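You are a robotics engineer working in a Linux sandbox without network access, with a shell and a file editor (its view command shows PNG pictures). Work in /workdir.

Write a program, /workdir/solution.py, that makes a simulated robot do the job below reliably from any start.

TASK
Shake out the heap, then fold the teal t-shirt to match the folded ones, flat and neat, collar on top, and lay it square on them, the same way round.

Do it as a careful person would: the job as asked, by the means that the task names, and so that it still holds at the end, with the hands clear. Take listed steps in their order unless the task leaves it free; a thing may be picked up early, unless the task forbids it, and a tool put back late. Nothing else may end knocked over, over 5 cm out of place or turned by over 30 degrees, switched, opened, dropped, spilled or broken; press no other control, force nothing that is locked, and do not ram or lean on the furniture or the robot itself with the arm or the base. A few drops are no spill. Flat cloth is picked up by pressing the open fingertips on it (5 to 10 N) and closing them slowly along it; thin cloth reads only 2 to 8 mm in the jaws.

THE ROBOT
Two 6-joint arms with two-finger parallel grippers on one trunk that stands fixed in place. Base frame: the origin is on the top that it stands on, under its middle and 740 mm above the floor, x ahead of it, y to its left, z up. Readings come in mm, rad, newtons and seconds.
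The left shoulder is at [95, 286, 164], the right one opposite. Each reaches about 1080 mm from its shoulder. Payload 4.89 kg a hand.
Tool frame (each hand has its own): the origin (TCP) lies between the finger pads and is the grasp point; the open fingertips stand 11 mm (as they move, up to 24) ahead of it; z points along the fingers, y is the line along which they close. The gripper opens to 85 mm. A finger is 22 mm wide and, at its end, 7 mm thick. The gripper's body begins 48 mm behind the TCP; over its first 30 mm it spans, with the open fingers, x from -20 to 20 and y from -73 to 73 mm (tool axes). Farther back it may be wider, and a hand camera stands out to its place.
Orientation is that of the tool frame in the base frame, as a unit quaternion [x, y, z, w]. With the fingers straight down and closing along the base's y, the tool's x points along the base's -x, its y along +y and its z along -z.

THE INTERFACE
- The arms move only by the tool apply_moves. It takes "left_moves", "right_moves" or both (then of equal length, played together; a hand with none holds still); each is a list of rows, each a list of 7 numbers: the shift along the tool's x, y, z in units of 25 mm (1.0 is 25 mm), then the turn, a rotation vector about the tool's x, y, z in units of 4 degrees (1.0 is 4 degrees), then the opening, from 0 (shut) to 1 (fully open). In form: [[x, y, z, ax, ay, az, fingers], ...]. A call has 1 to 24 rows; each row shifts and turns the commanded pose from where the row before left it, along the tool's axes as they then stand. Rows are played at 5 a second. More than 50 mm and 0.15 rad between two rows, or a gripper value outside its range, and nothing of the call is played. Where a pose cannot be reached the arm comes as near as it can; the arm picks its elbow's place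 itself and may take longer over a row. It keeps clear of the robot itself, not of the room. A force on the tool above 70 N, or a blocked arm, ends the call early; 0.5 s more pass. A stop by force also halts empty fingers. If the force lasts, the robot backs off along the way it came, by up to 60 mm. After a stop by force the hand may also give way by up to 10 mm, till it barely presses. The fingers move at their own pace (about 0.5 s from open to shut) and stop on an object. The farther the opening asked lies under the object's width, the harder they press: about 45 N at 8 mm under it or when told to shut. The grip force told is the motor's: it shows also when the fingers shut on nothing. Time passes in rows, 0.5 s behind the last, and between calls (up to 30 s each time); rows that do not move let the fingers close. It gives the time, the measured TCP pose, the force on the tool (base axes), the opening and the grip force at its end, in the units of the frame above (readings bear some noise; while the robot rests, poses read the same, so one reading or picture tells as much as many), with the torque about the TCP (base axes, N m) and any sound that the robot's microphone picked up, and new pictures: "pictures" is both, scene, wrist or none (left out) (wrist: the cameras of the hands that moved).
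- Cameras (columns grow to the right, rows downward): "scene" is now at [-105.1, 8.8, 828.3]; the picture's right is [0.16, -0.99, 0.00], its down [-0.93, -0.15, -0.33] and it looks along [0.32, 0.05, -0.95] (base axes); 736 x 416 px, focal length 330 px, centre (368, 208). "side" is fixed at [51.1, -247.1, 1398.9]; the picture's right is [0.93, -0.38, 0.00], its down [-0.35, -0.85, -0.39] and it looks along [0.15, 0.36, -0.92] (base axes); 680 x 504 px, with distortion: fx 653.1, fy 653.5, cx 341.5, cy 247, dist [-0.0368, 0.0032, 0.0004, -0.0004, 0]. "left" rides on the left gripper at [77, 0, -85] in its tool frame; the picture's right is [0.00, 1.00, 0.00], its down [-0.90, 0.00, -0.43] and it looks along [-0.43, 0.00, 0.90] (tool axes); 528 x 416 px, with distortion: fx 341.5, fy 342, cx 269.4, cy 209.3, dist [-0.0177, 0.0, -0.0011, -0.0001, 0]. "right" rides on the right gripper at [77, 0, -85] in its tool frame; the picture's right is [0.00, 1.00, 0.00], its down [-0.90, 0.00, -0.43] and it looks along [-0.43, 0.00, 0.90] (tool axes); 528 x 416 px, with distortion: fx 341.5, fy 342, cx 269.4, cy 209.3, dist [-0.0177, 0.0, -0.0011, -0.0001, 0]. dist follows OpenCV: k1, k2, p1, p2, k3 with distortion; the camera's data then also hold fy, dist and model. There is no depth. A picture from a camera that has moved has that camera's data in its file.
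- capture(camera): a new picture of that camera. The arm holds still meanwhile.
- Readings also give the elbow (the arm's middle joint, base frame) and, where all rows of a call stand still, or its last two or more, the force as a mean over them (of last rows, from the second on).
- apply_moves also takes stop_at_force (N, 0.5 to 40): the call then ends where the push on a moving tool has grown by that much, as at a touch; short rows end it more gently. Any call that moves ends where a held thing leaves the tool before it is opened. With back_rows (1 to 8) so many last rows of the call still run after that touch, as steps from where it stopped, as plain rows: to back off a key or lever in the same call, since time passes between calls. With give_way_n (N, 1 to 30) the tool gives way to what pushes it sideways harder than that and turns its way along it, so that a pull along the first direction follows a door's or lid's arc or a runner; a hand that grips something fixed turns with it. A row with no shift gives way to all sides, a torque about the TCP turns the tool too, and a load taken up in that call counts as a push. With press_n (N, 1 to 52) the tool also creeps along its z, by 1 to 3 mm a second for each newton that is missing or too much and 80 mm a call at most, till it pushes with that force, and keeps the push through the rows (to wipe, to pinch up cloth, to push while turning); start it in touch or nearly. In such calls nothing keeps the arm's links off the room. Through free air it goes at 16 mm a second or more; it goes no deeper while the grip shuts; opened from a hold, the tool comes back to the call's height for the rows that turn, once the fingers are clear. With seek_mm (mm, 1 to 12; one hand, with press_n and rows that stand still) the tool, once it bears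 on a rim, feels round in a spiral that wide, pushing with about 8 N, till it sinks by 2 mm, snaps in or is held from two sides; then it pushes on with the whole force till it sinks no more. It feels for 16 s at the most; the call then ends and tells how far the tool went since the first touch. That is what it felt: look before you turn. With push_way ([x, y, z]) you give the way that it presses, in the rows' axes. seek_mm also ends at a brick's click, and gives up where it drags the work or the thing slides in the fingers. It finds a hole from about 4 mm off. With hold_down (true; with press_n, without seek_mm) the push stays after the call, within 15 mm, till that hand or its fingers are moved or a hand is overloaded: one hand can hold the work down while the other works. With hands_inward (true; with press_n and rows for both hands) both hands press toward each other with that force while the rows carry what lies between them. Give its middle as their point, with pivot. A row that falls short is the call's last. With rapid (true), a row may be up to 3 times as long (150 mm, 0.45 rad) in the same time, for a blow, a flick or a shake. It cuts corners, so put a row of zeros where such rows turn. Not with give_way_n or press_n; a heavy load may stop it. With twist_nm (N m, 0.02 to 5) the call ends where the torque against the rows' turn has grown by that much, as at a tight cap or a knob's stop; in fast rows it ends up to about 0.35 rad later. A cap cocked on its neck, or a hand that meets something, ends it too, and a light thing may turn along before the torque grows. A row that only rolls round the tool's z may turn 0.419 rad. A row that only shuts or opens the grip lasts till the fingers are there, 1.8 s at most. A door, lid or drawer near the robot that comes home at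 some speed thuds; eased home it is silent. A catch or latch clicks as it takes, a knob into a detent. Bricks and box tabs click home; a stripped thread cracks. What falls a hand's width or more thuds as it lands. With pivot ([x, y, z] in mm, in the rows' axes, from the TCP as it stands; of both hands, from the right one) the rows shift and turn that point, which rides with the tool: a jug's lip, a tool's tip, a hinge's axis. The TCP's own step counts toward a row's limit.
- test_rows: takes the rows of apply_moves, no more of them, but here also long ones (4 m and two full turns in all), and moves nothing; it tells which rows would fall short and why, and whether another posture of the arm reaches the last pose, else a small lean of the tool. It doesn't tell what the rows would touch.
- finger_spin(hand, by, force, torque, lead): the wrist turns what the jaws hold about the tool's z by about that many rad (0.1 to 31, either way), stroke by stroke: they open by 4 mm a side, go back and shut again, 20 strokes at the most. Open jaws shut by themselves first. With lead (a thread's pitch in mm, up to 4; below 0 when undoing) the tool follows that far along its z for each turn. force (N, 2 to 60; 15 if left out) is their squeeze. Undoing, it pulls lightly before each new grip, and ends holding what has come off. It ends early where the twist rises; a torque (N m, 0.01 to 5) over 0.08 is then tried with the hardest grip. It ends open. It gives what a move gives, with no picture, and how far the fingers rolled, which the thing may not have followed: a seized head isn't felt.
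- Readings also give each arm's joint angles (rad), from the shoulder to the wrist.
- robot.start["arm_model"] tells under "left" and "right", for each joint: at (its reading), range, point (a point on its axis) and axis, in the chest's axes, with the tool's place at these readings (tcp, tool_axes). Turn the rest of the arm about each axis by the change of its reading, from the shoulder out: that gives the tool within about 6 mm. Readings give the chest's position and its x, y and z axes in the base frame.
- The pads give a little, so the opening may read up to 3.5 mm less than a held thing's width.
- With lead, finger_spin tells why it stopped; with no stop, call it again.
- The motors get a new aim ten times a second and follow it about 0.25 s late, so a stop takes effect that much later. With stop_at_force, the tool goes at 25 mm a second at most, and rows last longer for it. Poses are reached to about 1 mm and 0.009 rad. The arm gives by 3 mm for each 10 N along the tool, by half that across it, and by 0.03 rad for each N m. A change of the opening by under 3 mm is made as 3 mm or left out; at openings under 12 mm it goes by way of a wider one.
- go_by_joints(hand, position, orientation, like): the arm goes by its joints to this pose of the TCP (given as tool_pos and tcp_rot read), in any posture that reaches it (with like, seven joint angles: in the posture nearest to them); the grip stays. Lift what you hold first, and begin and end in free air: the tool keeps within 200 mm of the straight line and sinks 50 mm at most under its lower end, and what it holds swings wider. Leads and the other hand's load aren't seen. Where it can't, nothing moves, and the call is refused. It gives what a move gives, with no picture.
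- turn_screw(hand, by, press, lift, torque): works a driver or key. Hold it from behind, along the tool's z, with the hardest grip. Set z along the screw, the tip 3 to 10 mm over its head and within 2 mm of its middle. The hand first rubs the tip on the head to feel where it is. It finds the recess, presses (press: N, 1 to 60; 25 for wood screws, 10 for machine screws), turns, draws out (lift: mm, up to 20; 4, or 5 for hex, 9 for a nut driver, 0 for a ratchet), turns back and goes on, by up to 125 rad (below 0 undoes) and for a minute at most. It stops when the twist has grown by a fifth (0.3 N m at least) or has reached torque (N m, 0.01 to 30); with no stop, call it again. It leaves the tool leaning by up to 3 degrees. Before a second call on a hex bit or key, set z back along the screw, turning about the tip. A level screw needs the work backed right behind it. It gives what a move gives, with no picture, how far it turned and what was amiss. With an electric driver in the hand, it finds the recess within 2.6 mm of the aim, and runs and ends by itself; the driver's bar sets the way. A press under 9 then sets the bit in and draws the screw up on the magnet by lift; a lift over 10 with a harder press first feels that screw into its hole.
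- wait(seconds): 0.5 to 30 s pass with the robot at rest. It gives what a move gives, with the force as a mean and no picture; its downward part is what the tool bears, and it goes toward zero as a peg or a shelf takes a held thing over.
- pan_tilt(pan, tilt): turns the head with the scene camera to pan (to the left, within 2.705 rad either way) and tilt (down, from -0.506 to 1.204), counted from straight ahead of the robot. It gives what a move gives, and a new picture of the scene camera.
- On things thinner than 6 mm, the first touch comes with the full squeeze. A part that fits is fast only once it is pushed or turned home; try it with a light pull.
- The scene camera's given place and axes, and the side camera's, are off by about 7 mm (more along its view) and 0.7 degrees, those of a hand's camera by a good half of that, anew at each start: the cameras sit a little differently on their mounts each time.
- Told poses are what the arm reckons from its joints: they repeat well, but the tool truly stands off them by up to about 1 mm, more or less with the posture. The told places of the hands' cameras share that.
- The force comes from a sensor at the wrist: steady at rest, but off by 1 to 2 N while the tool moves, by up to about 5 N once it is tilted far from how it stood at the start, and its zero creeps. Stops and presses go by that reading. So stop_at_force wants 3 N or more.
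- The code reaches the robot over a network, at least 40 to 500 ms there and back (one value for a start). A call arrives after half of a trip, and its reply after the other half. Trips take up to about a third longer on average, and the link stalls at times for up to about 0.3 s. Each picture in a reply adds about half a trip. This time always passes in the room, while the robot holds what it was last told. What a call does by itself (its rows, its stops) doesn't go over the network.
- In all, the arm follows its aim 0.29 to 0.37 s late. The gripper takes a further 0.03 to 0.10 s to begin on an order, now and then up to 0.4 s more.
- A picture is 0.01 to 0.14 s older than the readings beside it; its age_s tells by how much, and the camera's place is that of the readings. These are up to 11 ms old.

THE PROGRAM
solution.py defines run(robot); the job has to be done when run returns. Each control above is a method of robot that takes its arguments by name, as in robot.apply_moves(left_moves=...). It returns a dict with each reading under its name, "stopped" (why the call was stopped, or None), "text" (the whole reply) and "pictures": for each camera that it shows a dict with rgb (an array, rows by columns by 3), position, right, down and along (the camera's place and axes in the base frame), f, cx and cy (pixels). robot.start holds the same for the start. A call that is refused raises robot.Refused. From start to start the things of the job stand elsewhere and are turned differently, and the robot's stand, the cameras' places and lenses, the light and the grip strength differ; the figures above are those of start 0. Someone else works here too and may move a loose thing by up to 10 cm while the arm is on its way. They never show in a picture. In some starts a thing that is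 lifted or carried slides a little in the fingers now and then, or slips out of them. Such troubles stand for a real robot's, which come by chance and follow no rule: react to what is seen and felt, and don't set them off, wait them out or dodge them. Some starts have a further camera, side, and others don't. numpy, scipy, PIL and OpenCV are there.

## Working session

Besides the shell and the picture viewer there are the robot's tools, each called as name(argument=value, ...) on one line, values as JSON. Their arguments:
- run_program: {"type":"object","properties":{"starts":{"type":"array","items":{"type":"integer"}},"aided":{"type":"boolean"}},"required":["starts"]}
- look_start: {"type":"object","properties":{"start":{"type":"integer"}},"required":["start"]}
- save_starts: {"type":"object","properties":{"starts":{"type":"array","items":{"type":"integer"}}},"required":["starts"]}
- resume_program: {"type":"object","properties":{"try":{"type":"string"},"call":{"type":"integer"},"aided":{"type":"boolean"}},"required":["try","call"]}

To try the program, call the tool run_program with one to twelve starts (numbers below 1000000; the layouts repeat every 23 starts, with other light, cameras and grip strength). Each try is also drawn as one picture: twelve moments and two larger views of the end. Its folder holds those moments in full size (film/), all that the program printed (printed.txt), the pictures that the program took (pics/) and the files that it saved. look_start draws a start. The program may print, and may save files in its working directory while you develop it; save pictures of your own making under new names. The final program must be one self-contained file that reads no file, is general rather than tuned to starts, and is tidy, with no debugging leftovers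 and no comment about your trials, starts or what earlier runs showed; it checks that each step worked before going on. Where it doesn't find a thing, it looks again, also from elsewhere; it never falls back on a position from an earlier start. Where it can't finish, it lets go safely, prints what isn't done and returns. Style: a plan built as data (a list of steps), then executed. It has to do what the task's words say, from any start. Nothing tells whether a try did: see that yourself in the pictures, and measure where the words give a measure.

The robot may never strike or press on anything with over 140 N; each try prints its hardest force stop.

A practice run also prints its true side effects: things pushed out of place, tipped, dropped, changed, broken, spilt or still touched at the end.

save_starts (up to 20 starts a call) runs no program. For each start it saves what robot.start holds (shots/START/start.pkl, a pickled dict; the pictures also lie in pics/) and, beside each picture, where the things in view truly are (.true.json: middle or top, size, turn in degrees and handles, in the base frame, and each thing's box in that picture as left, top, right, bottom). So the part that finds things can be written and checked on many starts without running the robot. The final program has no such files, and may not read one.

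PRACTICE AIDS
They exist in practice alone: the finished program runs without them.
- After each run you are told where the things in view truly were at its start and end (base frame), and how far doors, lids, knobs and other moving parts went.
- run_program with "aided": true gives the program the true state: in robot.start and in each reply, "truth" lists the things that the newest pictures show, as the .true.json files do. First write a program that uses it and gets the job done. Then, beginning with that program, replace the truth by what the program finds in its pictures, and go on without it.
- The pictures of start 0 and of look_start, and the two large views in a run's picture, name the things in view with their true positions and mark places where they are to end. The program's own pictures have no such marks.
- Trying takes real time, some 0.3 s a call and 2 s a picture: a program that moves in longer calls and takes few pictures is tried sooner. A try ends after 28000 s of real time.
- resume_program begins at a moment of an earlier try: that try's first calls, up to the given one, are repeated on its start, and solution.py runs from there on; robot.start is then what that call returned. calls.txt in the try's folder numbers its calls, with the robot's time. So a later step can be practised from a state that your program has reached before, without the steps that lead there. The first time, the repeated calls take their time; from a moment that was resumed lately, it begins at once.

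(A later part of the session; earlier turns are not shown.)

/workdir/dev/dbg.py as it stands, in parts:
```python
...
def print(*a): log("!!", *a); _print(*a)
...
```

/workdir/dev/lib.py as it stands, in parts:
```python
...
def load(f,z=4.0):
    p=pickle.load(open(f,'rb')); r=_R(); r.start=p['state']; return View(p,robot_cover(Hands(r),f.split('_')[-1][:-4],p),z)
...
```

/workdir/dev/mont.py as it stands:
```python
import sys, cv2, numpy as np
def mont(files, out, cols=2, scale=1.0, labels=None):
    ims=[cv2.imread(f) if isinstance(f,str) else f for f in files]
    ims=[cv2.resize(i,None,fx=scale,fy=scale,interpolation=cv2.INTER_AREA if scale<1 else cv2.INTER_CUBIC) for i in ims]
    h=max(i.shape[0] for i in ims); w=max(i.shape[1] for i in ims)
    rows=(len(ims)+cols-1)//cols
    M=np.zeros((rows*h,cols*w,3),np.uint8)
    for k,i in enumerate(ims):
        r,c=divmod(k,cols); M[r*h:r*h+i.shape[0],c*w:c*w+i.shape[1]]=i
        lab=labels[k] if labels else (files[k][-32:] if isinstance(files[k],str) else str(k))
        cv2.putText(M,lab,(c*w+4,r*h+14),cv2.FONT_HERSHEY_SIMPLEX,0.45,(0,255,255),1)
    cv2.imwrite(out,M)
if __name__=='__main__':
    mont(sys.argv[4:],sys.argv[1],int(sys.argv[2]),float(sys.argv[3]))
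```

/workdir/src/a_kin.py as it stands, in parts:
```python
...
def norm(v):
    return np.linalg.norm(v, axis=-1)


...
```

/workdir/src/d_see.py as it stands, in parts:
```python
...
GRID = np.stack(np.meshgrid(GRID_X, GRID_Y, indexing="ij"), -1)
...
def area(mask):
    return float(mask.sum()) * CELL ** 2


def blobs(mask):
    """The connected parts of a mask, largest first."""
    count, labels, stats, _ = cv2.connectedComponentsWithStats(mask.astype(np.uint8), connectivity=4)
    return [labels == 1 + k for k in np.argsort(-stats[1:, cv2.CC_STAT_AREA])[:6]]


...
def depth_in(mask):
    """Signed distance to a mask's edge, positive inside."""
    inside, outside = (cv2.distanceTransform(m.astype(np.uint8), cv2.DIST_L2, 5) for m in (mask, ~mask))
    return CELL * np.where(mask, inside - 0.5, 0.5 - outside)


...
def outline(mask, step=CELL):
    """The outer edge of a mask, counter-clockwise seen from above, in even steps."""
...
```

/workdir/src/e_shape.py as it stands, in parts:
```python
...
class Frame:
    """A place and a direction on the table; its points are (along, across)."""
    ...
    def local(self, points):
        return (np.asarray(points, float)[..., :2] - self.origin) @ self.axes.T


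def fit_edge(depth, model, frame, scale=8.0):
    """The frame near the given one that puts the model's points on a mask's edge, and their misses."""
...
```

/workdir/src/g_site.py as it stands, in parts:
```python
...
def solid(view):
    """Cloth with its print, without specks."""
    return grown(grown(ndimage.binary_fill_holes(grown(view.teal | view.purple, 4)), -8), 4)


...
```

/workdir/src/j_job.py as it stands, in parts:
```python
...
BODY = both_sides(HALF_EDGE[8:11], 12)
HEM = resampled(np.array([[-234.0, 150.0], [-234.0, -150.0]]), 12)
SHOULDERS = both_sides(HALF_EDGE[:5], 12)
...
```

View /workdir/dev/a.png

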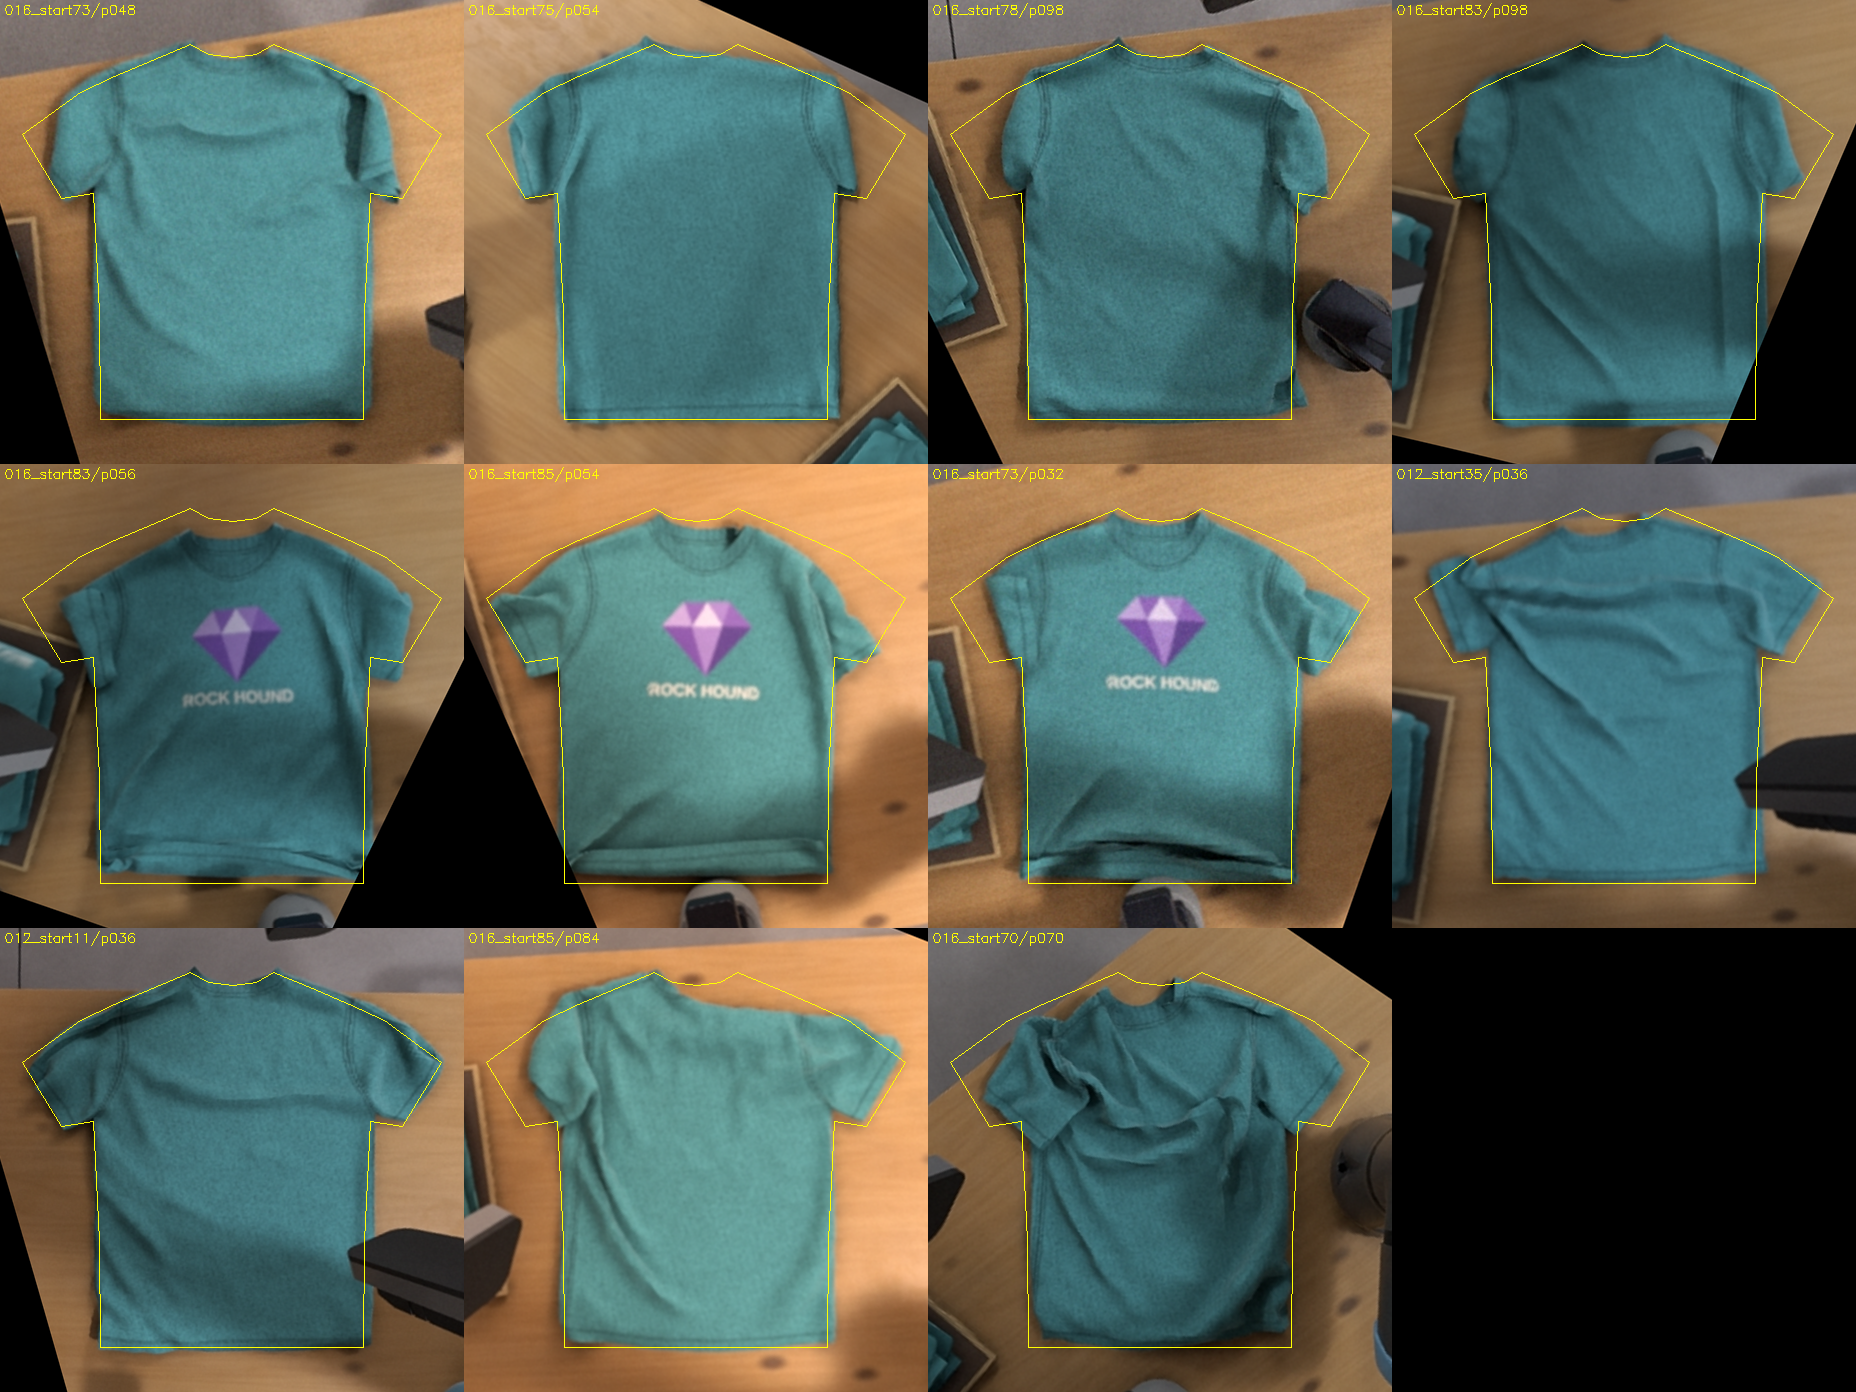

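```bash
cd /workdir; cat > /tmp/q3.py <<'E'
exec(open('/workdir/dev/lib.py').read())
import re
for d in ('016_start73','016_start75','016_start78','016_start85'):
    F0=None
    for f in sorted(glob.glob(f'/workdir/runs/{d}/p*.pkl')):
        p=pickle.load(open(f,'rb')); nm=p['names'][-1]
        if nm not in ('check_flat','fold_side','fold_half'): continue
        if nm=='check_flat': F0=None
        t=p['frames']['shirt']; F=Frame(t[:2],t[2])
        if nm=='fold_side' and F0 is None: F0=F
        G=F0 or F; v=load(f,6.); m=max(blobs(solid(v)),key=lambda b:area(b&(norm(GRID-G.origin)<100))); P=G.local(outline(m))
        T=[t for t in (p['state']['truth'] if isinstance(p['state']['truth'],list) else p['state']['truth']['things']) if t['name']=='teal t-shirt'][0]
        print(d[-2:],f[-14:-4],nm,'frame',G.local(F.origin).round(),round(np.degrees(F.angle-G.angle),1),'truth',G.local(np.array(T['own_corners']+[T['neck']])).round().astype(int).tolist(),
              'edges',[(int(Q.min()),int(Q.max())) for Q in (P[abs(P[:,0]-a)<6,1] for a in (-200,-100,0,100,170)) if len(Q)])
E
OMP_NUM_THREADS=1 python3 /tmp/q3.py; grep -n "^#" runs/010_start37/log.txt | tail -n 3 | cut -c1-100;  grep -n "^#" runs/011_start20/log.txt | tail -n 3 | cut -c1-100
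```

```text
73 p048_right check_flat frame [0. 0.] 0.0 truth [[-213, -162], [-200, 142], [126, 183], [96, -192], [227, -6]] edges [(-180, 160), (-180, 163), (-179, 163), (-204, 217), (-192, 205)]
73 p056_right fold_side frame [0. 0.] 0.0 truth [[-220, -48], [-212, 129], [111, 189], [78, -77], [220, -2]] edges [(-108, 143), (-115, 149), (-113, 154), (-110, 211), (-111, 191)]
73 /p064_left fold_side frame [ -0. -14.] 0.8 truth [[-222, -34], [-216, 35], [118, 20], [76, -71], [220, 4]] edges [(-80, 91), (-88, 102), (-87, 102), (-87, 101), (-87, 97)]
73 /p072_left fold_half frame [-13.  11.] 0.9 truth [[117, -54], [70, 24], [100, 20], [59, -74], [204, 2]] edges [(-114, 82), (-117, 78), (-113, 73)]
75 /p030_left check_flat frame [0. 0.] 0.0 truth [[-263, -105], [-176, 159], [201, 172], [-14, -229], [209, -101]] edges [(-141, 136), (-162, 154), (-239, 137), (-208, 152), (-173, 173)]
75 /p054_left check_flat frame [0. 0.] 0.0 truth [[-218, -196], [-219, 136], [147, 195], [124, -178], [235, -12]] edges [(-202, 145), (-202, 148), (-200, 149), (-218, 202), (-204, 188)]
75 /p062_left fold_side frame [0. 0.] 0.0 truth [[-217, -22], [-222, 135], [148, 212], [97, -94], [237, -6]] edges [(-109, 143), (-112, 149), (-109, 154), (-105, 211), (-131, 215)]
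75 /p070_left fold_side frame [20. -7.] -2.8 truth [[-222, -9], [-226, 61], [139, -16], [93, -97], [242, -13]] edges [(-106, 95), (-113, 95), (-114, 88), (-135, 79), (-138, 72)]
78 /p072_left check_flat frame [0. 0.] 0.0 truth [[-164, -179], [-202, 84], [42, 180], [100, -162], [209, 45]] edges [(-125, 112), (-163, 119), (-148, 136), (-174, 186), (-151, 155)]
78 /p098_left check_flat frame [0. 0.] 0.0 truth [[-198, -192], [-219, 118], [110, 159], [108, -178], [229, -1]] edges [(-198, 143), (-186, 149), (-180, 154), (-214, 186), (-193, 172)]
78 /p106_left fold_side frame [0. 0.] 0.0 truth [[-208, -39], [-225, 132], [105, 169], [87, -48], [222, 11]] edges [(-107, 148), (-107, 157), (-110, 161), (-106, 195), (-98, 179)]
78 /p114_left fold_side frame [-6. -2.] 0.1 truth [[-209, -31], [-224, 73], [105, 46], [85, -48], [220, 15]] edges [(-92, 104), (-96, 107), (-102, 105), (-99, 100), (-90, 100)]
85 p072_right check_flat frame [0. 0.] 0.0 truth [[-217, -156], [-192, 170], [135, 168], [149, -229], [229, -74]] edges [(-167, 165), (-163, 164), (-160, 147), (-222, 166), (-198, 159)]
85 p084_right check_flat frame [0. 0.] 0.0 truth [[-191, -173], [-230, 146], [97, 214], [187, -214], [193, 43]] edges [(-176, 158), (-170, 166), (-159, 178), (-196, 231), (-221, 212)]
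85 p093_right fold_side frame [0. 0.] 0.0 truth [[-211, -40], [-228, 136], [99, 193], [150, 44], [194, 11]] edges [(-101, 145), (-103, 146), (-100, 151), (-97, 206), (-97, 177)]
85 /p101_left fold_side frame [-4. 42.] -9.6 truth [[-211, -39], [-227, 137], [81, 79], [150, 43], [194, 11]] edges [(-104, 149), (-105, 152), (-103, 155), (-100, 133), (-100, 122)]
1:#1 t=75.2 real=315 cpu=0.6 apply_moves  travel<look<look | l [502, 471, 300] F[0.4, 0.1, -0.1] w85
2:#2 t=75.2 real=316 cpu=0.6 capture right view<look<look
1:#1 t=78.1 real=373 cpu=0.8 apply_moves  travel<look<look | l [500, 470, 301] F[-0.7, 0.0, 0.1] w85
2:#2 t=78.1 real=374 cpu=0.8 capture right view<look<look
```

```bash
cd /workdir; sed -i 's/if nm==.check_flat.: F0=None/if nm=="check_flat": F0=Frame(p["frames"]["shirt"][:2],p["frames"]["shirt"][2])/' /tmp/q3.py; OMP_NUM_THREADS=1 python3 /tmp/q3.py | grep -v "p030\|p072"; python3 - <<'E'
exec(open('/workdir/dev/lib.py').read())
v=load(glob.glob('/workdir/runs/016_start75/p054_*')[0],4.); m=max(blobs(solid(v)),key=lambda b:area(b&(norm(GRID-[300,160])<150))); D=depth_in(m)
p=pickle.load(open(glob.glob('/workdir/runs/016_start75/p054_*')[0],'rb')); t=p['frames']['shirt']; F=Frame(t[:2],t[2]); G=F
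for sc in (20.,8.):
    G,miss=fit_edge(D,np.vstack([BODY,HEM,SHOULDERS]),G,sc); print(F.local(G.origin),np.degrees(G.angle-F.angle),np.abs(miss).mean())
E
```

```text
73 p048_right check_flat frame [0. 0.] 0.0 truth [[-213, -162], [-200, 142], [126, 183], [96, -192], [227, -6]] edges [(-180, 160), (-180, 163), (-179, 163), (-204, 217), (-192, 205)]
73 p056_right fold_side frame [ 9. -5.] -1.6 truth [[-213, -47], [-200, 130], [124, 181], [85, -84], [229, -12]] edges [(-107, 142), (-116, 148), (-118, 148), (-117, 206), (-120, 194)]
73 /p064_left fold_side frame [  8. -18.] -0.7 truth [[-215, -33], [-207, 37], [127, 12], [83, -78], [229, -6]] edges [(-79, 92), (-90, 101), (-92, 98), (-94, 95), (-97, 89)]
75 /p054_left check_flat frame [0. 0.] 0.0 truth [[-218, -196], [-219, 136], [147, 195], [124, -178], [235, -12]] edges [(-202, 145), (-202, 148), (-200, 149), (-218, 202), (-204, 188)]
75 /p062_left fold_side frame [ -1. -18.] -0.1 truth [[-218, -40], [-223, 117], [147, 194], [96, -112], [236, -25]] edges [(-127, 126), (-130, 132), (-127, 136), (-123, 193), (-149, 196)]
75 /p070_left fold_side frame [ 19. -25.] -2.9 truth [[-224, -27], [-227, 43], [137, -34], [91, -115], [240, -32]] edges [(-124, 77), (-130, 78), (-131, 70), (-154, 61), (-156, 53)]
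78 /p098_left check_flat frame [0. 0.] 0.0 truth [[-198, -192], [-219, 118], [110, 159], [108, -178], [229, -1]] edges [(-198, 143), (-186, 149), (-180, 154), (-214, 186), (-193, 172)]
78 /p106_left fold_side frame [  7. -14.] 1.4 truth [[-199, -58], [-221, 113], [108, 158], [96, -60], [229, 3]] edges [(-124, 129), (-121, 141), (-124, 147), (-118, 184), (-110, 170)]
78 /p114_left fold_side frame [  2. -16.] 1.5 truth [[-201, -50], [-218, 54], [111, 35], [94, -60], [227, 7]] edges [(-110, 84), (-112, 91), (-115, 92), (-112, 89), (-102, 91)]
85 p084_right check_flat frame [0. 0.] 0.0 truth [[-191, -173], [-230, 146], [97, 214], [187, -214], [193, 43]] edges [(-176, 158), (-170, 166), (-159, 178), (-196, 231), (-221, 212)]
85 p093_right fold_side frame [10. 11.] 4.9 truth [[-197, -47], [-229, 127], [93, 212], [156, 68], [202, 39]] edges [(-107, 139), (-101, 149), (-90, 162), (-78, 225), (-72, 200)]
85 /p101_left fold_side frame [ 2. 53.] -4.7 truth [[-196, -46], [-228, 128], [84, 97], [156, 67], [202, 39]] edges [(-111, 144), (-104, 155), (-94, 166), (-81, 153), (-74, 147)]
[ -2.7804241  -25.63004606] 0.03598069463031693 5.523869
[ -2.14326006 -23.75698653] -0.3963881049492711 5.487074
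```

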